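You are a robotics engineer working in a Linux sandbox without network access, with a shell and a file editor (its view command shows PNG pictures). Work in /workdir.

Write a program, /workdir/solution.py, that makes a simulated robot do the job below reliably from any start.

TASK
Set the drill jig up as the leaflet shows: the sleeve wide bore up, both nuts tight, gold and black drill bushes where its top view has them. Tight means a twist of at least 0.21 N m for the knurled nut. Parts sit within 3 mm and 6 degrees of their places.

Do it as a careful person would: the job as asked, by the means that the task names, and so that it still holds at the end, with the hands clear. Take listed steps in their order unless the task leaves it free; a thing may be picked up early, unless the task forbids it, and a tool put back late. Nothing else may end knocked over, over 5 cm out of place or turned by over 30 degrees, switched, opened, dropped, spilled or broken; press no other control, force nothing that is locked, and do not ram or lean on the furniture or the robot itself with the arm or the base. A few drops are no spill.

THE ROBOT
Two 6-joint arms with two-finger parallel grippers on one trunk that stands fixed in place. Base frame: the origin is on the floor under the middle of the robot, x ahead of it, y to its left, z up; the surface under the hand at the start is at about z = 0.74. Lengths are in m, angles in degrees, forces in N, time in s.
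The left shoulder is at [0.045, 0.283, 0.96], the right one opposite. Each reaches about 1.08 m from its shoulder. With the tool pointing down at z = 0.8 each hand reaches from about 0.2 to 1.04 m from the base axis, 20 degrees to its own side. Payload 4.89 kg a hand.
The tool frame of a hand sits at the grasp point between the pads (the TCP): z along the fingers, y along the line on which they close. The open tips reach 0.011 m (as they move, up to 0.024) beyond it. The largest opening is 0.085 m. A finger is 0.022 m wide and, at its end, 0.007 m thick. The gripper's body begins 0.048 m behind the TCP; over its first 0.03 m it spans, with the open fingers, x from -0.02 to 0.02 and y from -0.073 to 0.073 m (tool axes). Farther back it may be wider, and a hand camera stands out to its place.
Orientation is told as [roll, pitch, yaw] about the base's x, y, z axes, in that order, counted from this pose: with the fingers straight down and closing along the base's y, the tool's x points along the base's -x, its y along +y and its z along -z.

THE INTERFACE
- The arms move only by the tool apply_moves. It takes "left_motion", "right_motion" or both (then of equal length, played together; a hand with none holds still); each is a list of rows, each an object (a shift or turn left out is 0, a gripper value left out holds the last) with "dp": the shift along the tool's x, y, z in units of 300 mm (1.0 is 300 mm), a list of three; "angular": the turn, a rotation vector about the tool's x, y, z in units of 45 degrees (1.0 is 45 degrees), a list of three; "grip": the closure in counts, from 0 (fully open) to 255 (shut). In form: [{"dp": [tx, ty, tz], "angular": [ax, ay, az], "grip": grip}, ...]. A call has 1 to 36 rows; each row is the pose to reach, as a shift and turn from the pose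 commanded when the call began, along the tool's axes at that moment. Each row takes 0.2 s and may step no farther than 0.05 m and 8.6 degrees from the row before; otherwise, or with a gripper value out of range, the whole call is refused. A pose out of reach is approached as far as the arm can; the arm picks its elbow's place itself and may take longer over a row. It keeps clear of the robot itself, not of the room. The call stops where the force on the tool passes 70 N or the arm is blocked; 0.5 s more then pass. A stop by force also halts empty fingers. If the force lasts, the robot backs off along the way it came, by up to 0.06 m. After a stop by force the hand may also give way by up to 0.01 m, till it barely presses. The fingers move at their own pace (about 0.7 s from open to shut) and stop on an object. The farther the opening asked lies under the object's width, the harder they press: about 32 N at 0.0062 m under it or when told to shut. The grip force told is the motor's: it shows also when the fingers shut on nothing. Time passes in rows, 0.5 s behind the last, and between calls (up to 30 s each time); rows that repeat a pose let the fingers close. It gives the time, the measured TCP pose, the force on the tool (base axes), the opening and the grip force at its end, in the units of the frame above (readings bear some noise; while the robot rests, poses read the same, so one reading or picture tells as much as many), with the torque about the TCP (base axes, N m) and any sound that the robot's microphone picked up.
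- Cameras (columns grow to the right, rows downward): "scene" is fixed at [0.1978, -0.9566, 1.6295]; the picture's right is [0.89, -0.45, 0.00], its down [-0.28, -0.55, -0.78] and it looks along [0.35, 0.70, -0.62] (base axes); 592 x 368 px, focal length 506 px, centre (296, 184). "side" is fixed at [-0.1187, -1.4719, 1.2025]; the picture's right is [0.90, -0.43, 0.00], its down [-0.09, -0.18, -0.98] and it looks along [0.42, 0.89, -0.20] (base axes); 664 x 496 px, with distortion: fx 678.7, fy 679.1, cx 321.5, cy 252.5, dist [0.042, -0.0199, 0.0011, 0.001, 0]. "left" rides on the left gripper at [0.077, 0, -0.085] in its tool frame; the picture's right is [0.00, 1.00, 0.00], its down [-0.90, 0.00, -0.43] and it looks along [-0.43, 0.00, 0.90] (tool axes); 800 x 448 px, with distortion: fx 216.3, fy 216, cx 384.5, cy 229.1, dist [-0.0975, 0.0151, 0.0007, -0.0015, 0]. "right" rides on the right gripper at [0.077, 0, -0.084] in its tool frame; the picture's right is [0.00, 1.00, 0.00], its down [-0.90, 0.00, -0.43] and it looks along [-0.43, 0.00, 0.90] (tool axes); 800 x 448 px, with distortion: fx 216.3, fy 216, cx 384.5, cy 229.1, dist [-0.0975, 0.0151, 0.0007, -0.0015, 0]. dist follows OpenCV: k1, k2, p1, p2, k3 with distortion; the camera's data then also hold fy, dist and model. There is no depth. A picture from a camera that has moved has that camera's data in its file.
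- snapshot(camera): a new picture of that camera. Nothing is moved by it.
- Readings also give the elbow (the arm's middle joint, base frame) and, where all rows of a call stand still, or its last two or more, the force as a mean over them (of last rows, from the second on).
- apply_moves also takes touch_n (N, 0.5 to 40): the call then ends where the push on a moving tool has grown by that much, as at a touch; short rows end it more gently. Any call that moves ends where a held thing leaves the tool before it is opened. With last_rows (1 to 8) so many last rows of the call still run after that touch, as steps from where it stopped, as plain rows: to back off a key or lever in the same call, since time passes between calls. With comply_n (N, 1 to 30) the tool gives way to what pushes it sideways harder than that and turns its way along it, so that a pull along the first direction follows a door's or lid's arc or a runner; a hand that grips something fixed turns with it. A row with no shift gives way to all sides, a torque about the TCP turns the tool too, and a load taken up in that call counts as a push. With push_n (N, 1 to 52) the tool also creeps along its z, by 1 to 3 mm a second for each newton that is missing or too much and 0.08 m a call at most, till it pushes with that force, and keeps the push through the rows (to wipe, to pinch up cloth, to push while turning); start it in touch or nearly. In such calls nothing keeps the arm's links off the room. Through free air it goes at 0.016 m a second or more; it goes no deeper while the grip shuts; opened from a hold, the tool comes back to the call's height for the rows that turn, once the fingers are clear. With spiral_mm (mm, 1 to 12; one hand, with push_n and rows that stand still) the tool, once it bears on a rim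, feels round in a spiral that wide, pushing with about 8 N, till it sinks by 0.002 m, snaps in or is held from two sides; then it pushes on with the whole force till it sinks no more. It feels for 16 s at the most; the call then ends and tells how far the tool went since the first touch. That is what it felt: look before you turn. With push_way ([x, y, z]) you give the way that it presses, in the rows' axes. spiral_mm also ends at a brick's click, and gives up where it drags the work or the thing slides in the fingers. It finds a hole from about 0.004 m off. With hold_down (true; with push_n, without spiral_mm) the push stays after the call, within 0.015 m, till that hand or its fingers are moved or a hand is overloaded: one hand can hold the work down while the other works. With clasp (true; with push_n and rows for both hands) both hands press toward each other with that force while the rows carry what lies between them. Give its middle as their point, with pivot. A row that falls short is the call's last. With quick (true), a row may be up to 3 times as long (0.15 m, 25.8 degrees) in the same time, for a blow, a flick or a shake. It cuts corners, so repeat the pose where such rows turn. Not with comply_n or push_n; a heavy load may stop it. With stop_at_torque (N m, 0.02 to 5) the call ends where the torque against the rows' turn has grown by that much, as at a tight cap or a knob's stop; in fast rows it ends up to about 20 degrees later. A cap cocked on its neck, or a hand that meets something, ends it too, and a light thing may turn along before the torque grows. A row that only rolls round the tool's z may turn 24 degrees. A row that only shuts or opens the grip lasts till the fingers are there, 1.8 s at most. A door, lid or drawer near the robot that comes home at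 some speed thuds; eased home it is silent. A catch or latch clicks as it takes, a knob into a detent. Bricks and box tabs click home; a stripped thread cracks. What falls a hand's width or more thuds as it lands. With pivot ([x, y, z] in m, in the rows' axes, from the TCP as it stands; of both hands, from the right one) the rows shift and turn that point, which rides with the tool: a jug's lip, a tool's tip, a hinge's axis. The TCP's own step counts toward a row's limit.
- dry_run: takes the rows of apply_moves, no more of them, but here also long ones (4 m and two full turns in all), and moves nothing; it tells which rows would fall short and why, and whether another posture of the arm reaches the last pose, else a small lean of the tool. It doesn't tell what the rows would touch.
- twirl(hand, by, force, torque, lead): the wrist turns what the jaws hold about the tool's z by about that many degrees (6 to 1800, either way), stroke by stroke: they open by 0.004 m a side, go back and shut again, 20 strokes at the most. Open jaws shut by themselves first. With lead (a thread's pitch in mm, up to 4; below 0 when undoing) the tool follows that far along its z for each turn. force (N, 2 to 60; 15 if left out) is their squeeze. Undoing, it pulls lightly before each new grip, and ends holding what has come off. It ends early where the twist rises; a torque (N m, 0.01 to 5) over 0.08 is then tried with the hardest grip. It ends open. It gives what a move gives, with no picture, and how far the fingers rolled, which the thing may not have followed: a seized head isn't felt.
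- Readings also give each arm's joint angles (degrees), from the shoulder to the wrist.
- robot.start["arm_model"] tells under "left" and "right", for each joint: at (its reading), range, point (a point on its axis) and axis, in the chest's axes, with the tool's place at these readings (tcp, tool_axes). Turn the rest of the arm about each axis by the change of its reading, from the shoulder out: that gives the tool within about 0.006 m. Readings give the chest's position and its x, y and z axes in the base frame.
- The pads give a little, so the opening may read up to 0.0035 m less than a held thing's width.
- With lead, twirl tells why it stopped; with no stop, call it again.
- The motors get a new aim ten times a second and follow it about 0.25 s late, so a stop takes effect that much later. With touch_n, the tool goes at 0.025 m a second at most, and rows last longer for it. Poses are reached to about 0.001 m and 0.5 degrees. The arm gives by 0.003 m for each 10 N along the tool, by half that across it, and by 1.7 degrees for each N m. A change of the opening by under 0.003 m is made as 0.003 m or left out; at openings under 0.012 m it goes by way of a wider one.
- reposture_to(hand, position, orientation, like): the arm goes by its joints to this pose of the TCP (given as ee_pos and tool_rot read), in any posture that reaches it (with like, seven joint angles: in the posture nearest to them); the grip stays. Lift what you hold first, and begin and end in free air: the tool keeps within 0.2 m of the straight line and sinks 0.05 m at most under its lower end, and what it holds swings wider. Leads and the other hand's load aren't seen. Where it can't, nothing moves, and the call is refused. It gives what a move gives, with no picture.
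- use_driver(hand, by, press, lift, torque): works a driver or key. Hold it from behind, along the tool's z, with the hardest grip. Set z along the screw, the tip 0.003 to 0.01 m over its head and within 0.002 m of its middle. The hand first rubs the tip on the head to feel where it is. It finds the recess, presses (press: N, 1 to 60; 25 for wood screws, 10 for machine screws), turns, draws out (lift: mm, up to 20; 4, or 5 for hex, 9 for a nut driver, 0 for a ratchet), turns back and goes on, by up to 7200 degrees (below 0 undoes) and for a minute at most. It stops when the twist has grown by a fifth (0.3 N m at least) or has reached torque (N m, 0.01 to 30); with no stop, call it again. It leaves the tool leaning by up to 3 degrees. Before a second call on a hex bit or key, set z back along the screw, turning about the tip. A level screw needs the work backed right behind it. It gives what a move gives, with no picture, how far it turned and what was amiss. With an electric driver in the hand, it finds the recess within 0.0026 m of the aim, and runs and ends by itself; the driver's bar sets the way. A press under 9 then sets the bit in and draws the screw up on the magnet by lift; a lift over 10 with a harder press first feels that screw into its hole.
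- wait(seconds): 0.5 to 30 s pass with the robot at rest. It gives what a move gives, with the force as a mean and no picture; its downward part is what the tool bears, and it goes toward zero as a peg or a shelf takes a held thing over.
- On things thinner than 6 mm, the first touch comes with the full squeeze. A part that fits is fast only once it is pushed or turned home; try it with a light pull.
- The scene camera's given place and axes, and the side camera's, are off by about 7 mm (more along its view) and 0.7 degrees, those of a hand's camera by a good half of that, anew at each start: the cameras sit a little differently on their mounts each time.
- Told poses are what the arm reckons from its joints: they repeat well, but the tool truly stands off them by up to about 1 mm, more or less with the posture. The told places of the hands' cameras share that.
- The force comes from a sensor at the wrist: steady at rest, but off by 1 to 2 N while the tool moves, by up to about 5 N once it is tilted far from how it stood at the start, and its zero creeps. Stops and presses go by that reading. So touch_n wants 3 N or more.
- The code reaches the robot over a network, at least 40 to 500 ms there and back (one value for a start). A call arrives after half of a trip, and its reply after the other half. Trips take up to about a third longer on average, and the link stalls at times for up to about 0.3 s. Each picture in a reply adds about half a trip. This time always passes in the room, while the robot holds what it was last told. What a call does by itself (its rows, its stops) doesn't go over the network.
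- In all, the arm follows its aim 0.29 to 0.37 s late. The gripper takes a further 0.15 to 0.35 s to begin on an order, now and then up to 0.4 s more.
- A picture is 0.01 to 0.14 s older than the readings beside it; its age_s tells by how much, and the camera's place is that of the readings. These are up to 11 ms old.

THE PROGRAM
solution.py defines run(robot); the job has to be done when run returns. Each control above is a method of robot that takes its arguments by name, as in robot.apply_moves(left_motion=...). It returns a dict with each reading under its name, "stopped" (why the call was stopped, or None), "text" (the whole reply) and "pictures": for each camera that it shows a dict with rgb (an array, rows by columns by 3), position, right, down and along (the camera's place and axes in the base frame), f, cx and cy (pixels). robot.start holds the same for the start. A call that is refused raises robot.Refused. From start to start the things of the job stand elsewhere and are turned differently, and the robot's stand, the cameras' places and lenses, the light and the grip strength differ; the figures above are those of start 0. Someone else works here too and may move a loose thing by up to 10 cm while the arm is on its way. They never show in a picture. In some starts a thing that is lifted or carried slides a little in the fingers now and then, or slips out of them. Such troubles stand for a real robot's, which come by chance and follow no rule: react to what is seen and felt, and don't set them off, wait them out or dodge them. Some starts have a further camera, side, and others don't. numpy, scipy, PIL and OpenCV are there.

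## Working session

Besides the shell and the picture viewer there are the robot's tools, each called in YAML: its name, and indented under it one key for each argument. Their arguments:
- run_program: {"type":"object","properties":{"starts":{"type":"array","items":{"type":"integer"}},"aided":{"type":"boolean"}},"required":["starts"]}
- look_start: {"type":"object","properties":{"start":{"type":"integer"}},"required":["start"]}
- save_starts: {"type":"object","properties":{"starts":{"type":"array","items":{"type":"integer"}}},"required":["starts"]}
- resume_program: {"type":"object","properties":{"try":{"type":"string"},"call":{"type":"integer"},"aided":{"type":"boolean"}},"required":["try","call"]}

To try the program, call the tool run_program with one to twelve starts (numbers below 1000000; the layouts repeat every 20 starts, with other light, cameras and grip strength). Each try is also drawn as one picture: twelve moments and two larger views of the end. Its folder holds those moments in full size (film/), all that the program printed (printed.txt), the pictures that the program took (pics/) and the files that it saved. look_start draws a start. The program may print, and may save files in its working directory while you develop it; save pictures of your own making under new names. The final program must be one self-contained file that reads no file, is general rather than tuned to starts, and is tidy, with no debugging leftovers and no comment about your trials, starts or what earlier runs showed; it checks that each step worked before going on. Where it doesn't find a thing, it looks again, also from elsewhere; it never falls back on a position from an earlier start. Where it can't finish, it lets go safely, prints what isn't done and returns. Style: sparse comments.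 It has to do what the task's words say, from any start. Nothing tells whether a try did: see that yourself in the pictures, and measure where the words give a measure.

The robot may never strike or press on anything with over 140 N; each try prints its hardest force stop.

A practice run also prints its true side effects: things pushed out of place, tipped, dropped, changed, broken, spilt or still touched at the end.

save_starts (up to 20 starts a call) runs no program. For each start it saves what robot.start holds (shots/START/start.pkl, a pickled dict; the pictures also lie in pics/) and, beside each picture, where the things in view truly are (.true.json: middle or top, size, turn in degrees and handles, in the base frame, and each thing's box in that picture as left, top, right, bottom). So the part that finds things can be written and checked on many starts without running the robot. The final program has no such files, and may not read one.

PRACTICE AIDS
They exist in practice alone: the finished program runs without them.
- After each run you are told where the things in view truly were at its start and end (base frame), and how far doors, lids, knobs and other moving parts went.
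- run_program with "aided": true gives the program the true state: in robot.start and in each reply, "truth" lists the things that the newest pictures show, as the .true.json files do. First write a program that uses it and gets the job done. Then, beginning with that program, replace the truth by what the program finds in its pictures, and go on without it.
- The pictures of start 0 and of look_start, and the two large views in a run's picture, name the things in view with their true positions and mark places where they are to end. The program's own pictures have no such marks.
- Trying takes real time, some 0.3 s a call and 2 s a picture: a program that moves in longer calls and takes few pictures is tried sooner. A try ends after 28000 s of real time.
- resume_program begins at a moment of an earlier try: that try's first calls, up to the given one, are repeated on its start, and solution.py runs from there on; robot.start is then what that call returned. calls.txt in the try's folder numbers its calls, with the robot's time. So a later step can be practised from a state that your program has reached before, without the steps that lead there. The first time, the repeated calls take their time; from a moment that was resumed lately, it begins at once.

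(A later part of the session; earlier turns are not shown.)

```bash
cd /workdir; cat src/d_arm.py src/e_plan.py
```

```text
# ---------------------------------------------------------------- the arms

FINGERS_DOWN = np.diag([-1.0, 1.0, -1.0])
WIDE_OPEN = 0.085


def tool_axes(pose):
    return Rotation.from_euler('xyz', pose[3:], degrees=True).as_matrix() @ FINGERS_DOWN


def tool_pose(tcp, axes):
    return np.r_[tcp, Rotation.from_matrix(axes @ FINGERS_DOWN).as_euler('xyz', degrees=True)]


def shifted(pose, shift):
    return pose + np.r_[shift, 0, 0, 0]


def drawn_back(pose, length):
    return shifted(pose, -length * tool_axes(pose)[:, 2])


def closure(width):
    return int(np.clip(round((WIDE_OPEN - width) / 0.000333), 0, 255))


@cache
def hand_skin(width):
    """Points on the gripper and its camera, in the tool's axes."""
    gap, tip = width / 2 / MM, tip_reach(width) / MM
    widest = 62 + 0.28 * gap
    finger = [(22, gap, gap + 8, tip - 38, tip, 5), (28, gap, gap + 31, tip - 60, tip - 39, 9),
              (40, gap / 2 + 4, (gap + 31 + widest) / 2, tip - 78, tip - 60, 10)]
    boxes = [(Solid((wide, outer - inner), back, front, at=(0, side * (inner + outer) / 2)), step)
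             for wide, inner, outer, back, front, step in finger for side in SIGNS]
    boxes += [(Solid((40, 2 * widest), -90, -52), 11), (Solid((80, 80), -215, -88), 20),
              (Solid((66, 60), -130, -79, at=(69, 0)), 12), (Solid((30, 44), -130, -78, at=(-45, 0)), 12)]
    return np.vstack([box.skin(step * MM) for box, step in boxes])


class Linkage:
    """The arm's joints, to tell what it reaches and where its links then are."""

    def __init__(self, model, start):
        chest, axes = np.array(start['chest position']), np.array(start['chest axes']).T
        self.at, self.range = np.radians(model['at']), np.radians(model['range'])
        self.points, self.axes = np.array(model['point']) @ axes.T + chest, np.array(model['axis']) @ axes.T
        self.tcp, self.tool = axes @ model['tcp'] + chest, axes @ np.array(model['tool_axes']).T

    def forward(self, joints):
        rotation, shift, points, axes = np.eye(3), np.zeros(3), [], []
        for point, axis, angle in zip(self.points, self.axes, joints - self.at):
            points.append(rotation @ point + shift)
            axes.append(rotation @ axis)
            rotation = turn(axes[-1] * angle) @ rotation
            shift = points[-1] - rotation @ point
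        return np.array(points), np.array(axes), rotation @ self.tcp + shift, rotation @ self.tool

    def links(self, pose):
        """Points along the forearm and wrist with the tool at this pose; None if it is out of easy reach."""
        joints, wanted = self.at.copy(), tool_axes(pose)
        for _ in range(40):
            points, axes, tcp, tool = self.forward(joints)
            error = np.r_[pose[:3] - tcp, 0.3 * cv2.Rodrigues(wanted @ tool.T)[0].ravel()]
            if norm(error) < 0.002:
                break
            jacobian = np.c_[np.cross(axes, tcp - points), 0.3 * axes].T
            change = jacobian.T @ np.linalg.solve(jacobian @ jacobian.T + 2e-4 * np.eye(6), error)
            joints += change / max(1, np.abs(change).max() / 0.3)
        else:
            return None
        slack = np.minimum(joints - self.range[:, 0], self.range[:, 1] - joints)[np.ptp(self.range, axis=1) > 0]
        if slack.min() < np.radians(8) or abs(np.sin(joints[5])) < 0.35:
            return None
        return np.vstack([np.linspace(a, b, 5) for a, b in zip(points[3:-1], points[4:])])


class Hand:
    def __init__(self, robot, side, scene):
        self.robot, self.side, self.scene = robot, side, scene
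        self.outward = 1 if side == 'left' else -1
        self.linkage = Linkage(robot.start['arm_model'][side], robot.start)
        self.reading, self.camera = robot.start, Camera()
        self.part = self.hold = None  # the part in the fingers, and its place in the tool's axes
        self.jig = None  # the jig's base as this arm reckons it
        self.parked = False

    def read(self, name):
        return np.array(self.reading[f'{self.side}_{name}'], float)

    @property
    def width(self):
        return round(float(self.read('width')), 3)

    @property
    def pose(self):
        pose = np.r_[self.read('ee_pos'), self.read('tool_rot')]
        change = self.read('joint angles') - np.degrees(self.linkage.at)
        yaw = self.robot.start[self.side + '_tool_rot'][2] + (change * self.linkage.axes[:, 2])[[0, -1]].sum()
        pose[5] += 360 * round((yaw - pose[5]) / 360)
        return pose

    def carried(self, pose):
        axes = tool_axes(pose)
        return Thing(self.hold.kind, pose[:3] + axes @ self.hold.centre, axes @ self.hold.axes)

    def rows(self, poses, grip=None):
        now = self.pose
        axes = tool_axes(now)
        return [{'dp': (axes.T @ (pose - now)[:3] / 0.3).tolist(),
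                 'angular': (Rotation.from_matrix(axes.T @ tool_axes(pose)).as_rotvec(degrees=True) / 45).tolist(),
                 **({} if grip is None else {'grip': grip})} for pose in poses]

    def note(self, reply):
        """Takes in a reply. Raises Trouble if the part has left the fingers."""
        self.reading = reply
        if self.part and ('left the tool' in (reply['stopped'] or '') or self.width < self.part.kind.width - 0.005):
            part, self.part = self.part, None
            part.centre, part.dropped = self.carried(self.pose).centre, True
            raise Trouble(f'the {part.kind.name} slipped from the fingers')
        return reply['stopped']

    def move(self, *way, step=0.045, grip=None, **options):
        """Goes straight from pose to pose; step may be given for each. Returns why it stopped, if it did."""
        poses = [self.pose]
        for goal, length in zip(way, np.broadcast_to(step, len(way))):
            change = goal - poses[-1]
            count = int(np.ceil(max(norm(change[:3]) / length, norm(change[3:]) / 7.5, 1)))
            poses += list(np.linspace(poses[-1], goal, count + 1)[1:])
        poses, self.parked = poses[1:], False
        while poses:
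            stop = self.note(self.robot.apply_moves(**{self.side + '_motion': self.rows(poses[:36], grip)}, **options))
            if stop:
                return stop
            poses = poses[36:]
            if poses and norm((poses[0] - self.pose)[:3]) > 0.049:
                return 'the arm fell short'
        return None

    def go(self, *way, **options):
        """A move through free air."""
        stop = self.move(*way, **options)
        if stop or norm((self.pose - way[-1])[:3]) > 0.012:
            raise Trouble(f'the {self.side} arm did not get there: {stop or "out of reach"}')

    def settle(self, pose, tolerance=0.35 * MM):
        for _ in range(3):
            error = self.pose - pose
            if norm(error[:2]) < tolerance and abs(error[2]) < 2 * tolerance and np.abs(error[3:]).max() < 0.35:
                break
            self.go(pose, pose)

    def set_fingers(self, grip):
        self.move(self.pose, grip=grip)

    def look(self):
        picture = self.robot.snapshot(camera=self.side)['pictures'][self.side]
        pose = self.pose
        return View(picture, self.camera, (pose[:3], tool_axes(pose)), self.width, self.scene)

    def gaps(self, pose, width, things, load=None):
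        """The hand's least distance from each solid nearby, from the table and from the walls."""
        points = hand_skin(round(width, 3)) @ tool_axes(pose).T + pose[:3]
        if load:
            points = np.vstack([points, load.skin[::3]])
        gaps = list(self.scene.walls(points).min(1))
        for thing in things:
            near = points[norm(points - thing.centre, axis=1) < thing.kind.reach + 0.025]
            if len(near):
                local = thing.local(near)
                gaps += [solid.distance(local).min() for solid in thing.kind.solids]
        return np.array(gaps)

    def can_reach(self, pose):
        """Whether the arm gets there, and to just above, with its links clear of the room."""
        for trial in (pose, shifted(pose, 0.08 * UP)):
            links = self.linkage.links(trial)
            if links is None:
                return False
            gaps = [self.scene.walls(links)] + [thing.distance(links) for thing in self.scene.things()]
            if min(gap.min() for gap in gaps) < 0.064:
                return False
        return True

    def travel(self, goal, opening=None):
        """Goes to a pose over the top of everything in the way; with a part, no higher than it has to."""
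        start, things = self.pose, self.scene.things()
        width = max(self.width, opening or 0)
        count = int(max(norm((goal - start)[:2]) / 0.025, norm((goal - start)[3:]) / 7.5)) + 2
        way = np.linspace(start, goal, count)
        if self.part:
            way[1:-1, 2] = min(start[2], goal[2])
        for pose in way:
            for _ in range(60):
                gaps = self.gaps(pose, width, things, self.part and self.carried(pose))
                if gaps[0] > 0.045 and np.all(gaps[4:] > 0.016):
                    break
                pose[2] += 0.008
        need = maximum_filter(way[:, 2], 3)
        way[:, 2] = np.minimum(np.maximum.accumulate(need), np.maximum.accumulate(need[::-1])[::-1])
        if way[0, 2] > start[2] + 0.004 and start[2] < self.scene.level + 0.2:
            self.go(way[0], step=0.03)
        way = way[1:] if self.part else np.vstack([way[2:-1:2], way[-1]])
        self.go(*way, goal, goal, step=0.03 if self.part else 0.045, grip=None if opening is None else closure(opening))

    def aim(self, eye, yaw=0.0, pitch=0.0):
        """The pose that puts the camera at a place."""
        pose = np.r_[eye, 0, pitch, yaw]
        return shifted(pose, -tool_axes(pose) @ [0.077, 0, -0.085])

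    def view_from(self, pose):
        """A picture from this pose, or from a little higher; None if there is no room."""
        for _ in range(4):
            if self.gaps(pose, WIDE_OPEN, self.scene.things()).min() > 0.014:
                if not self.can_reach(pose):
                    return None
                self.travel(pose, WIDE_OPEN)
                return self.look()
            pose = shifted(pose, 0.02 * UP)
        return None

    def feel(self, point, axes, margin):
        """The height of a small top near this point, by a touch of the fingertips."""
        yaw = (np.degrees(np.arctan2(axes[1, 0], axes[0, 0])) - self.pose[5] + 90) % 180 - 90 + self.pose[5]
        pose = np.r_[point + tip_reach(0.007) * UP, 0, 0, yaw if abs(yaw) < 130 else yaw - 180 * np.sign(yaw)]
        self.travel(shifted(pose, (margin + 0.02) * UP), 0.007)
        self.settle(shifted(pose, margin * UP), MM)
        touched = self.move(shifted(pose, -0.012 * UP), step=0.001, touch_n=4)
        height = self.pose[2] - tip_reach(self.width)
        self.go(shifted(self.pose, 0.04 * UP), step=0.02)
        if not touched:
            raise Trouble('the fingertips felt nothing where they should')
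        return height

    def refresh(self):
        self.note(self.robot.wait(seconds=1))

    def back_off(self):
        if self.pose[2] < self.scene.level + 0.16:
            self.move(drawn_back(self.pose, 0.05), step=0.01, touch_n=15)

    def park(self):
        if not self.parked:
            self.travel(np.array([0.36, self.outward * 0.33, 1.34, 0, 0, 0]), WIDE_OPEN)
            self.parked = True


# ---------------------------------------------------------------- ways to hold a part

UPRIGHT, LYING, INVERTED = np.eye(3), turn([0, np.pi / 2, 0]), turn([0, np.pi, 0])
Plan = namedtuple('Plan', 'hand hold opening pick target seated')


class Seat:
    """A part's place on the jig. Its foot goes down from the height entry to the height foot (mm)."""

    def __init__(self, kind, x, y, foot, entry):
        self.kind, self.depth, self.part = kind, (entry - foot) * MM, None
        self.place = np.array([x, y, foot]) * MM + (kind.half - BASE.half) * UP

    def on(self, jig):
        return Thing(self.kind, jig.world(self.place), jig.axes)


def holding(hold, thing):
    """The tool's pose when a part, held like this, is where the thing is."""
    axes = thing.axes @ hold.axes.T
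    return tool_pose(thing.centre - axes @ hold.centre, axes)


def holds(kind, pitches):
    """Places of a part in the tool's axes, with the fingers at these angles to its axis, and their costs."""
    middle, half = kind.body.centre, kind.body.half[2]
    line = middle + np.arange(MM / 2 - half, half, MM)[:, None] * UP
    for pitch in pitches:
        axes = (turn([0, np.radians(pitch), 0]) @ FINGERS_DOWN).T
        if pitch:
            shifts = product((-0.7, -0.35, 0, 0.35, 0.7), (-3, 0, 3, 7))
            options = [(middle + along * max(half, 0.008) * UP + depth * MM * axes[2], 1.0) for along, depth in shifts]
        else:
            options = [((kind.tips + rise * MM) * UP, rise / 3) for rise in (0, 2.3, 5)]
        for tips, cost in options:
            x, _, z = ((line - tips) @ axes.T).T
            contact = np.sum((np.abs(x) < 0.010) & (z < (-1.5 * MM if pitch else 0))) * MM
            if contact >= min(0.006, half):
                yield cost + bool(pitch) * 0.008 / contact, Thing(kind, tip_reach(kind.width) * UP - axes @ tips, axes)


def look_alikes(thing):
    """The turns of a thing that leave it the same; a round one that lies keeps its y axis level."""
    for axes in (thing.axes, thing.axes * [1, -1, -1])[:1 + thing.kind.two_way]:
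        if not thing.kind.body.round:
            spins = (0, np.pi)
        elif abs(axes[2, 2]) > 0.97:
            spins = np.radians(np.arange(0, 360, 15))
        else:
            spins = np.arctan2(axes[2, 1], axes[2, 0]) + np.array([0, np.pi])
        yield from (Thing(thing.kind, thing.centre, axes @ turn(spin * UP)) for spin in spins)


class Planner:
    def __init__(self, scene):
        self.scene, self.failed = scene, []

    def ranked(self, hand, hold, things, openings, rise=0.0):
        """The poses in which the hand has room at one of these things, best first: cost, pose, opening, thing."""
        others, found = self.scene.things(), []
        for thing in (alike for thing in things for alike in look_alikes(thing)):
            if (thing.axes @ hold.axes.T)[2, 2] > -0.55:
                continue
            pose = shifted(holding(hold, thing), rise * UP)
            around = [other for other in others if norm(other.centre - thing.centre) > 1e-6]
            shut = hand.gaps(pose, hold.kind.width, around)
            if abs(pose[5]) > 165 or shut.min() < 0.5 * MM:
                continue
            tried = sum(norm((pose - old)[:3]) < 0.01 and norm((pose - old)[3:]) < 20 for old in self.failed)
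            for extra, opening in enumerate(openings):
                gaps = np.r_[shut, hand.gaps(pose, opening, around)]
                if gaps.min() > 0.5 * MM:
                    cost = np.exp(-gaps / 0.004).sum() / 2 + 0.6 * extra + 0.2 * (pose[5] / 110) ** 4 + 0.7 * tried
                    found.append((cost, pose, opening, thing))
        return sorted(found, key=lambda option: option[0])

    def spots(self, hand, kind, rest, near):
        """The part resting like this on a free stretch of the table."""
        scene = self.scene
        points = grid(np.arange(scene.low[0] + 0.09, scene.base.centre[0] + 0.1, 0.02),
                      scene.base.centre[1] + hand.outward * np.arange(-0.1, 0.45, 0.02), scene.level).reshape(-1, 3)
        others = [other for other in scene.things() if norm(other.centre - near) > 1e-6]
        room = np.min([other.distance(points + 0.01 * UP) for other in others], 0)
        worth = np.minimum(room, kind.reach + 0.08) - 0.1 * norm((points - near)[:, :2], axis=1)
        height = kind.width / 2 if rest is LYING else kind.half
        yaws = np.arange(0, 360, 30) if rest is LYING or kind is PLATE else (0,)
        for _ in range(2):
            point = points[worth.argmax()]
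            worth[norm(points - point, axis=1) < 0.1] = -np.inf
            for yaw in np.radians(yaws):
                thing = Thing(kind, point + height * UP, turn(yaw * UP) @ rest)
                free = all(other.distance(thing.skin).min() > 0.015 for other in others if other.near(thing, 0.02))
                if free and (rest is not LYING or self.can_raise(hand, thing)):
                    yield thing

    def can_raise(self, hand, thing):
        slanted = (next(holds(thing.kind, [pitch]))[1] for pitch in (-50, 50))
        return any(hand.can_reach(pose) for hold in slanted
                   for _, pose, _, _ in self.ranked(hand, hold, [thing], [thing.kind.width + 0.013], 0.01))

    def best(self, hand, part, pitches, targets, seated):
        kind, options = part.kind, []
        openings = [min(kind.width + extra, WIDE_OPEN) for extra in (0.013, 0.006)]
        for cost, hold in holds(kind, pitches):
            picks = self.ranked(hand, hold, [part], openings)
            places = self.ranked(hand, hold, targets, [kind.width + 0.007], 2.5 * MM) if picks else []
            for pick, place in product(picks[:10], places[:10]):
                total = cost + pick[0] + place[0] + abs(pick[1][5] - place[1][5]) / 900
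                options.append((total, Plan(hand, hold, pick[2], pick[1], place[3], seated), place[1]))
        verdicts = {}
        for _, plan, place in sorted(options, key=lambda option: option[0]):
            for pose in (plan.pick, place):
                if id(pose) not in verdicts:
                    verdicts[id(pose)] = hand.can_reach(pose)
                if not verdicts[id(pose)]:
                    break
            else:
                return plan
        return None

    def plan(self, hands, part, seat):
        """Straight to the seat if that can be done, else to the table, turned as far toward upright as possible."""
        kind = part.kind
        direct = {PILLAR: (0, 20, 40, 50), PLATE: (0, 15, 30)}.get(kind, (0,))
        stages = [(None, (0,)), (None, direct[1:])]
        if kind is not PILLAR:
            stages.append((UPRIGHT, (0, 20, 40, 50)))
        if len(kind.rests()) > 2 - kind.two_way and kind is not PLATE:
            stages += [(LYING, (40, 50, 90, 130, 140)), (INVERTED, (180,))]
        for (rest, pitches), hand in product(stages, hands):
            targets = [seat.on(hand.jig)] if rest is None else list(self.spots(hand, kind, rest, part.centre))
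            plan = self.best(hand, part, {sign * pitch for pitch in pitches for sign in SIGNS}, targets, rest is None)
            if plan:
                return plan
        raise Trouble(f'there is no room to grip the {kind.name}')

    def put_aside(self, hand):
        """A place on the table for the part in the hand."""
        for rest, rise in product((UPRIGHT, LYING, INVERTED), (2.5 * MM, 8 * MM)):
            spots = self.spots(hand, hand.hold.kind, rest, hand.pose[:3])
            for _, pose, _, target in self.ranked(hand, hand.hold, spots, [hand.hold.kind.width + 0.007], rise):
                if hand.can_reach(pose):
                    return target
        raise Unfinished(f'there is no room to put the {hand.hold.kind.name} down')
```

```bash
cd /workdir; cat src/f_job.py src/z_dev.py
```

```text
# ---------------------------------------------------------------- the job

PLATE_FOOT, PLATE_TOP, NUT_FOOT, THREAD_START = 59, 73, 77, 85
THREAD_PITCH, TWIST = 1.25, 0.32


class Job:
    def __init__(self, robot):
        self.robot, self.scene = robot, Scene()
        self.hands = [Hand(robot, side, self.scene) for side in ('right', 'left')]
        self.planner = Planner(self.scene)
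        self.seats = [Seat(SLEEVE, 0, 0, BASE_TOP, BOSS_TOP)]
        self.seats += [Seat(PILLAR, s * PILLAR_HOLE, 0, 8, BASE_TOP) for s in SIGNS]
        self.seats += [Seat(SPACER, s * STUD, 0, BASE_TOP, STUD_TOP) for s in SIGNS]
        self.seats += [Seat(PLATE, 0, 0, PLATE_FOOT, STUD_TOP)]
        self.seats += [Seat(WASHER, s * STUD, 0, PLATE_TOP, STUD_TOP) for s in SIGNS]
        self.seats += [Seat(NUT, s * STUD, 0, THREAD_START, STUD_TOP) for s in SIGNS]
        self.to_do = ['sleeve', 'pillars', 'spacers', 'plate', 'washers', 'nuts', 'bushes', 'last check']

    def use(self, hand):
        for other in self.hands:
            if other is not hand:
                other.park()
        return hand

    def hands_for(self, point):
        """Both hands, the better placed one first."""
        return sorted(self.hands, key=lambda hand: -hand.outward * point[1] - 0.05 * (not hand.parked))

    def attempt(self, step, tries):
        """Repeats a step until it has gone through and returned something."""
        for number in range(tries):
            try:
                if result := step(number):
                    return result
            except (Trouble, self.robot.Refused) as trouble:
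                print(f'Trying again: {trouble}.')
                self.recover()
        raise Unfinished('a step failed again and again')

    def recover(self):
        for hand in self.hands:
            for _ in range(3):
                try:
                    hand.refresh()
                    if hand.part:
                        self.set_down(hand, self.planner.put_aside(hand))
                    hand.back_off()
                    break
                except (Trouble, self.robot.Refused) as trouble:
                    print(f'Also: {trouble}.')

    # ------------------------------------------------------------ looking

    def views(self, hand, eyes, count=None):
        """Pictures from those of these places of the camera, each with the hand's yaw, that there is room for."""
        self.use(hand)
        views = (hand.view_from(hand.aim([x, y, self.scene.level + height], yaw)) for x, y, height, yaw in eyes)
        return list(islice(filter(None, views), count))

    def find_jig(self, number):
        scene, views = self.scene, []
        for hand in self.hands[::-1]:
            views += self.views(hand, [(0.45 + 0.06 * number * (-1) ** number, hand.outward * y, 0.53, 0)
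                                       for y in (0.24, 0.08)])
        base, score = find_slab(BASE, views, [view.maps['green'] for view in views], (0.25, -0.4), (0.95, 0.4), scene.level)
        if score < 0.6:
            raise Trouble("the jig's base is not in sight")
        scene.base = Thing(BASE, base.centre, base.axes * ([1, 1, 1] if base.axes[1, 0] > 0 else [-1, -1, 1]))
        scene.survey_room(views)
        return True

    def gauge(self, hand, number):
        """Measures the jig's base, and with it the hand's camera, by sight and touch. Returns the wider views."""
        scene = self.scene
        x, y, _ = scene.base.centre
        height = 0.205 + 0.015 * number
        close = self.views(hand, [(x, y + 0.03, height, -90), (x - 0.07, y, height, 0), (x, y - 0.03, height, 90)])
        if len(close) < 2:
            raise Trouble("the jig's base can't be seen from near by")
        spread, reaches = [0.01, 0.01, 0, 0, 0, 0.05], (9, 7, 5, 3, 2, 1.5)
        base, share = fit_edges(scene.base, close, spread, reaches, calibrate=True)
        if share < 0.5:
            raise Trouble("the jig's base is not clear")
        boss = base.world((BOSS_TOP * MM - BASE.half) * UP)
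        base.centre[2] += hand.feel(boss, base.axes, 0.015) - boss[2]
        wide = self.sweep(hand, number)
        hand.jig, _ = fit_edges(base, close + wide, spread, reaches[2:], calibrate=True)
        scene.base = Thing(BASE, np.mean([other.jig.centre for other in self.hands if other.jig], 0), base.axes)
        scene.level = scene.base.centre[2] - BASE.half
        return wide

    def sweep(self, hand, number):
        """Pictures of this hand's half of the table."""
        x, y, _ = self.scene.base.centre
        dx, dy, yaw = ((0, 0, 0), (0.05, 0.06, 25), (-0.04, -0.05, -25))[number % 3]
        places = ((0.09, 0.09), (-0.15, 0.09), (-0.15, 0.32), (0.09, 0.32))
        return self.views(hand, [(x + u + dx, y + hand.outward * (v + dy), 0.28, yaw) for u, v in places])

    def open_seats(self):
        """Where a part might have fallen into place."""
        kinds = [seat.kind for seat in self.seats if not seat.part][:1]
        if kinds and kinds[0].name.endswith('bush'):
            kinds = [GOLD_BUSH, BLACK_BUSH]
        return [Thing(kind, seat.on(self.scene.base).centre, np.eye(3))
                for seat in self.seats if seat.kind in kinds and not seat.part for kind in kinds]

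    def survey(self, number, views=None):
        hands = sorted(self.hands, key=lambda hand: hand.parked)
        views = views or [view for hand in hands for view in self.sweep(hand, number)]
        self.scene.update(views, self.scene.low, self.scene.high, self.open_seats())

    def read_leaflet(self, number):
        leaflet = self.scene.leaflet
        target = leaflet.world(np.array([0.07 + 0.07 * (number // 3), (-0.08, 0.08, 0)[number % 3], 0]))
        hand = self.use(self.hands_for(target)[0])
        yaw = np.degrees(np.arctan2(-leaflet.axes[0, 1], leaflet.axes[1, 1]))
        away = turn(np.radians(yaw) * UP) @ [-0.75, 0, 0.66]
        view = hand.view_from(hand.aim(target + 0.2 * away, yaw, -25))
        if not view:
            raise Trouble("the leaflet can't be seen from near by")
        return self.scene.read_bushes(view)

    def prepare(self):
        scene, views = self.scene, []
        self.attempt(self.find_jig, 4)
        for hand in self.hands:
            views += self.attempt(lambda number: self.gauge(hand, number), 3)
        with suppress(Trouble):
            scene.survey_room(views)
        for (ahead, left), kind in sorted(self.attempt(self.read_leaflet, 9).items()):
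            self.seats.append(Seat(kind, left * BUSH_HOLE, -ahead * BUSH_HOLE, PLATE_FOOT, PLATE_TOP))
        scene.holder, *scene.loose = (unseen(kind) for kind in (HOLDER, *(seat.kind for seat in self.seats)))
        self.survey(0, views)

    def inspect(self, point, number):
        """A close look at the things round a point."""
        hand = self.hands_for(point)[0]
        yaw = (0, 30, -30, 60, -60)[number % 5]
        height = max(0.2, self.scene.floor(point) - self.scene.level + 0.17)
        offsets = ((-0.035, 0.07), (-0.035, -0.07), (-0.12, 0), (-0.1, -0.15), (0.03, -0.17), (-0.16, -0.08))
        places = [(point + turn(np.radians(yaw) * UP) @ [ahead, out * hand.outward, 0])[:2] for ahead, out in offsets]
        places[:2] = sorted(places[:2], key=lambda place: norm(place - hand.pose[:2]))
        views = self.views(hand, [(*place, height, yaw) for place in places], 2)
        if len(views) < 2:
            raise Trouble('there is no room for a close look')
        self.scene.update(views, point[:2] - 0.12, point[:2] + 0.12, self.open_seats())

    def locate(self, seat, number):
        """The loose part for this seat, seen just now from near by."""
        goal = seat.on(self.scene.base).centre
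        for search in range(5):
            parts = [part for part in self.scene.loose if part.kind is seat.kind]
            part = min(parts, key=lambda p: (p.lost and not p.dropped, not p.dropped, norm(p.centre - goal)))
            if part.lost and not part.dropped:
                self.survey(number + search + 1)
                continue
            point, part.dropped = part.centre, False
            self.inspect(point, number + search)
            if not part.lost and norm((part.centre - point)[:2]) < 0.04:
                return part
        raise Trouble(f'a {seat.kind.name} is not to be found')

    def sighted(self, thing, view, spread=ON_TOP):
        """The thing where this picture shows it, if that is about where it is expected."""
        others = [other for other in self.scene.things() if other.near(thing, 0.05) and norm(other.centre - thing.centre) > 1e-6]
        quality = Match(thing, [view], others).quality()
        if thing.tilt > 10 and thing.kind is not PLATE:
            return thing if quality > 0.2 else None
        fit, share = fit_edges(thing, [view], spread, (4, 2, 1.5), others)
        near = norm(fit.centre - thing.centre) < 0.004
        return fit if near and share > 0.5 and quality > 0 else thing if quality > 0.55 else None

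    # ------------------------------------------------------------ handling

    def pick(self, plan, part):
        hand = self.use(plan.hand)
        hover = drawn_back(plan.pick, 0.045)
        hand.travel(hover, plan.opening)
        hand.settle(hover, MM)
        seen = self.sighted(part, hand.look())
        if not seen:
            raise Trouble(f'the {part.kind.name} is no longer where it was')
        self.planner.failed.append(plan.pick)
        axes = seen.axes @ part.axes.T if part.kind is PLATE else np.eye(3)
        pose = tool_pose(seen.centre + axes @ (plan.pick[:3] - part.centre), axes @ tool_axes(plan.pick))
        hand.settle(drawn_back(pose, 0.035))
        if hand.move(drawn_back(pose, 0.004), pose, step=(0.004, 0.001), touch_n=6):
            if norm((hand.pose - pose)[:3]) > 0.003:
                raise Trouble(f'a finger met something beside the {part.kind.name}')
            hand.move(drawn_back(hand.pose, MM))
        hand.set_fingers(255)
        if not -0.004 < hand.width - part.kind.width < 0.003:
            hand.set_fingers(closure(max(plan.opening, hand.width + 0.005)))
            raise Trouble(f'the fingers did not close on the {part.kind.name}')
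        centre = (seen.centre - hand.pose[:3]) @ tool_axes(hand.pose)
        hand.part, hand.hold, part.lost = part, Thing(part.kind, centre * [1, 0, 1], plan.hold.axes), True
        if hand.move(shifted(hand.pose, 0.02 * UP), step=0.005, touch_n=25):
            self.release(hand)
            raise Trouble(f'the {part.kind.name} is caught')
        self.planner.failed.pop()

    def release(self, hand):
        part, hand.part = hand.part, None
        part.adopt(hand.carried(hand.pose))
        hand.set_fingers(closure(part.kind.width + 0.007))
        hand.go(drawn_back(hand.pose, 0.012), drawn_back(hand.pose, 0.045), step=(0.004, 0.02))

    def set_down(self, hand, target):
        pose = holding(hand.hold, target)
        hand.travel(shifted(pose, 0.02 * UP))
        hand.move(shifted(pose, 0.006 * UP), shifted(pose, -0.003 * UP), step=(0.002, 0.001), touch_n=4)
        hand.move(shifted(hand.pose, 0.5 * MM * UP))
        self.release(hand)

    def check_hold(self, hand):
        hand.look()

    def insert(self, hand, target, depth):
        """Brings the part in the hand down into its seat."""
        name = target.kind.name
        hand.travel(shifted(holding(hand.hold, target), (depth + 0.018) * UP))
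        self.check_hold(hand)
        pose = holding(hand.hold, target)
        hand.settle(shifted(pose, (depth + 0.008) * UP))
        heights = sorted({depth + 0.003, max(depth - 0.004, 0.003), 0.003, -0.002}, reverse=True)
        steps = [0.001 if height < 0 or depth - 0.005 < height < depth else 0.003 for height in heights]
        hand.move(*(shifted(pose, height * UP) for height in heights), step=steps, touch_n=4 if depth < 0.01 else 8)
        for width in (3, 5):
            if hand.pose[2] - pose[2] < 0.0025:
                return
            before = hand.pose[2]
            hand.move(hand.pose, hand.pose, hand.pose, push_n=12, spiral_mm=width,
                      push_way=(-UP @ tool_axes(hand.pose)).tolist())
            if hand.pose[2] - pose[2] < min(0.008, depth - 0.006) and before - hand.pose[2] < 0.002:
                return
        if hand.pose[2] - pose[2] > max(0.0025, min(0.008, depth - 0.006)):
            raise Trouble(f'the {name} did not go in')

    def tighten(self, hand, seat):
        """Runs a nut down until it takes the twist."""
        nut = seat.part
        if not hand.part:
            self.use(hand)
            pose = holding(next(holds(NUT, [0]))[1], Thing(NUT, nut.centre, turn(UP)))
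            pose[:2] = seat.on(hand.jig).centre[:2]
            hand.travel(drawn_back(pose, 0.03), NUT.width + 0.012)
            hand.settle(drawn_back(pose, 0.025))
            if hand.move(pose, step=0.003, touch_n=6):
                raise Trouble('a finger met something beside the nut')
        hand.part = None
        for _ in range(5):
            reply = self.robot.twirl(hand=hand.side, by=1080, force=15, torque=TWIST, lead=THREAD_PITCH)
            hand.note(reply)
            if 'rose to the torque' in reply['text']:
                break
        else:
            raise Trouble('the nut does not get tight')
        hand.go(shifted(hand.pose, 0.04 * UP), step=0.01)
        nut.centre = seat.on(self.scene.base).centre - (THREAD_START - NUT_FOOT) * MM * UP
        top = seat.on(hand.jig).centre + (NUT.half - (THREAD_START - NUT_FOOT) * MM) * UP
        proud = hand.feel(top, hand.jig.axes, 0.012) - top[2]
        if proud > 0.0025:
            nut.centre[2] += proud
            raise Trouble(f'the nut stands {proud / MM:.0f} mm proud')
        return True

    def fill(self, seat, number):
        """One step toward having a part in this seat. True once it is there."""
        scene = self.scene
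        part = self.locate(seat, number)
        target = seat.on(scene.base)
        hand = self.hands_for(target.centre)[0]
        if norm(part.centre - target.centre) > 0.004 or part.tilt > 5:
            plan = self.planner.plan(self.hands_for(part.centre), part, seat)
            hand = plan.hand
            self.pick(plan, part)
            if not plan.seated:
                self.set_down(hand, plan.target)
                return False
            self.insert(hand, plan.target, seat.depth)
            if seat.kind is not NUT:
                self.release(hand)
                if not self.sighted(Thing(seat.kind, plan.target.centre, part.axes), hand.look()):
                    part.lost = part.dropped = True
                    raise Trouble(f'the {seat.kind.name} is not in its seat')
        part.adopt(target)
        scene.loose.remove(part)
        scene.fitted.append(part)
        seat.part = part
        return hand

    def run(self):
        self.prepare()
        for seat in self.seats:
            hand = self.attempt(lambda number: self.fill(seat, number), 14)
            if seat.kind is NUT:
                self.attempt(lambda number: self.tighten(hand, seat), 3)
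                for other in self.seats:
                    if other.kind is NUT and other.part and other is not seat:
                        self.attempt(lambda number: self.tighten(hand, other), 3)


def run(robot):
    job = Job(robot)
    try:
        job.run()
    except Unfinished as reason:
        left = [seat.kind.name for seat in job.seats if not seat.part]
        print(f'Not done, because {reason}. Still to fit: {", ".join(left)}.')
    with suppress(Unfinished):
        job.recover()
    for hand in job.hands:
        with suppress(Trouble, robot.Refused):
            hand.park()


# ================================================================ development harness
import pickle, traceback, time as _time
LOG, EV, VIEWS, NOTES = [], [], {}, []
_NAME = {'sleeve': 'undrilled steel sleeve', 'pillar': 'guide pillar', 'spacer': 'spacer', 'washer': 'thick washer', 'nut': 'knurled nut',
         'gold bush': 'drill bush', 'black bush': 'drill bush', 'holder': 'jig parts holder', 'plate': 'jig plate'}


class Spy:
    def __init__(s, robot):
        s.r, s.start, s.Refused, s.t = robot, robot.start, robot.Refused, 0
        LOG.append(('start', {}, s.strip(robot.start)))

    def strip(s, rep):
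        rep = dict(rep)
        rep['pictures'] = {k: {a: b for a, b in p.items() if a != 'rgb'} for k, p in (rep.get('pictures') or {}).items()}
        return rep

    def __getattr__(s, name):
        def call(**kw):
            try:
                rep = getattr(s.r, name)(**kw)
            except s.Refused as e:
                LOG.append((name, kw, {'refused': str(e)}))
                raise
            LOG.append((name, kw, s.strip(rep)))
            s.t = rep.get('t', s.t)
            return rep
        return call


def _t(th):
    return th and (th.kind.name, th.centre.copy(), th.axes.copy(), th.lost, th.dropped, th.quality)


def _scene(S):
    return dict(level=S.level, low=S.low, high=S.high, base=_t(S.base), holder=_t(S.holder), leaflet=_t(S.leaflet),
                **{k: [_t(t) for t in getattr(S, k)] for k in ('loose', 'fitted', 'strays')})


def _note(*a):
    t = [e[2]['t'] for e in LOG if 't' in e[2]][-1]
    NOTES.append(f'#{len(LOG) - 1} {t:.0f}s ' + ' '.join(str(np.round(x, 1).tolist()) if isinstance(x, (np.ndarray, float)) else str(x) for x in a))


def _off(th):
    truth = [e[2]['truth'] for e in LOG if e[0] == 'snapshot' and e[2].get('truth') is not None][-1:]
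    c = [t for t in (truth[0] if truth else []) if t['name'] == _NAME[th.kind.name]]
    if not c:
        return ''
    t = min(c, key=lambda t: norm(th.centre - t['centre']))
    return f"err{np.round((th.centre - t['centre']) * 1e3, 1).tolist()} tilt{th.tilt:.0f}/{t['tilt']}"


def _wrap(cls, name):
    def deco(f):
        old = getattr(cls, name)
        setattr(cls, name, lambda *a, **k: f(old, *a, **k))
    return deco


@_wrap(Hand, 'look')
def _(old, h):
    casts = list(h.camera.casts)
    v = old(h)
    v.n = len(LOG) - 1
    VIEWS[v.n] = dict(side=h.side, pose=h.pose, width=h.width, lens=h.camera.lens, casts=casts, scene=_scene(h.scene))
    return v


@_wrap(Hand, 'feel')
def _(old, h, p, *a):
    z = old(h, p, *a)
    _note('feel', h.side, (z - p[2]) * 1e3)
    return z


@_wrap(Scene, 'update')
def _(old, S, views, low, high, places=()):
    before, t0 = _scene(S), _time.process_time()
    old(S, views, low, high, places)
    EV.append(('update', [v.n for v in views], low, high, [_t(p) for p in places], before, _scene(S)))
    ch = [f'{p.kind.name} ' + ('LOST' if p.lost else f'{np.round(p.centre, 3).tolist()} t{p.tilt:.0f} q{p.quality:.2f}')
          for p, b in zip([S.holder] + S.loose, [before['holder']] + before['loose'])
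          if p.lost != b[3] or (p.lost and len(views) > 3) or (not p.lost and norm(p.centre - b[1]) > 0.004)]
    _note('update', len(views), f'{_time.process_time() - t0:.1f}s', '; '.join(ch), *(f'STRAY {p.kind.name} {np.round(p.centre, 3).tolist()}' for p in S.strays))


@_wrap(Planner, 'plan')
def _(old, P, hands, part, seat):
    p = old(P, hands, part, seat)
    _note('PLAN', part.kind.name, f'q{part.quality:.2f}', _off(part), p.hand.side, p.pick[3:], holding(p.hold, p.target)[3:], 'seat' if p.seated else f'table t{p.target.tilt:.0f}')
    return p


@_wrap(Job, 'sighted')
def _(old, J, thing, view, *a):
    r = old(J, thing, view, *a)
    EV.append(('sighted', view.n, _t(thing), _t(r), _scene(J.scene)))
    _note(' sighted', thing.kind.name, *(['NO'] if not r else ['same' if r is thing else (r.centre - thing.centre) * 1e3]), _off(r or thing))
    return r


@_wrap(Job, 'check_hold')
def _(old, J, hand):
    before, n = hand.carried(hand.pose), len(LOG)
    try:
        old(J, hand)
    finally:
        EV.append(('hold', [k for k in VIEWS if k >= n], _t(before), _t(hand.hold), _scene(J.scene)))
    _note(' hold', _off(before), (hand.carried(hand.pose).centre - before.centre) * 1e3)


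@_wrap(Job, 'insert')
def _(old, J, hand, target, depth):
    n = len(LOG)
    try:
        return old(J, hand, target, depth)
    finally:
        pose = holding(hand.hold, target)
        _note(' insert', *[('spiral' if 'spiral_mm' in kw else 'touch' if r['stopped'] else 'down') + str(np.round((r[hand.side + '_ee_pos'] - pose[:3]) * 1e3, 1).tolist())
                           for name, kw, r in LOG[n:] if ('touch_n' in kw or 'push_n' in kw) and 'stopped' in r])


@_wrap(Job, 'tighten')
def _(old, J, hand, *a):
    n = len(LOG)
    try:
        return old(J, hand, *a)
    finally:
        _note(' twirl', *[(r.get('fingers rolled'), r[hand.side + '_ee_pos'][2], (r['stopped'] or '')[:40]) for name, kw, r in LOG[n:] if name == 'twirl' and 'stopped' in r])


_run, _print = run, print


def print(*a):
    _note('!!', *a)
    _print(NOTES[-1])


def run(robot):
    try:
        _run(Spy(robot))
    except Exception:
        print(traceback.format_exc()[-900:])
    finally:
        _note('end')
        _print(NOTES[-1])
        open('notes.txt', 'w').write('\n'.join(NOTES) + '\n')
        pickle.dump(dict(log=LOG, ev=EV, views=VIEWS), open('log.pkl', 'wb'))
```

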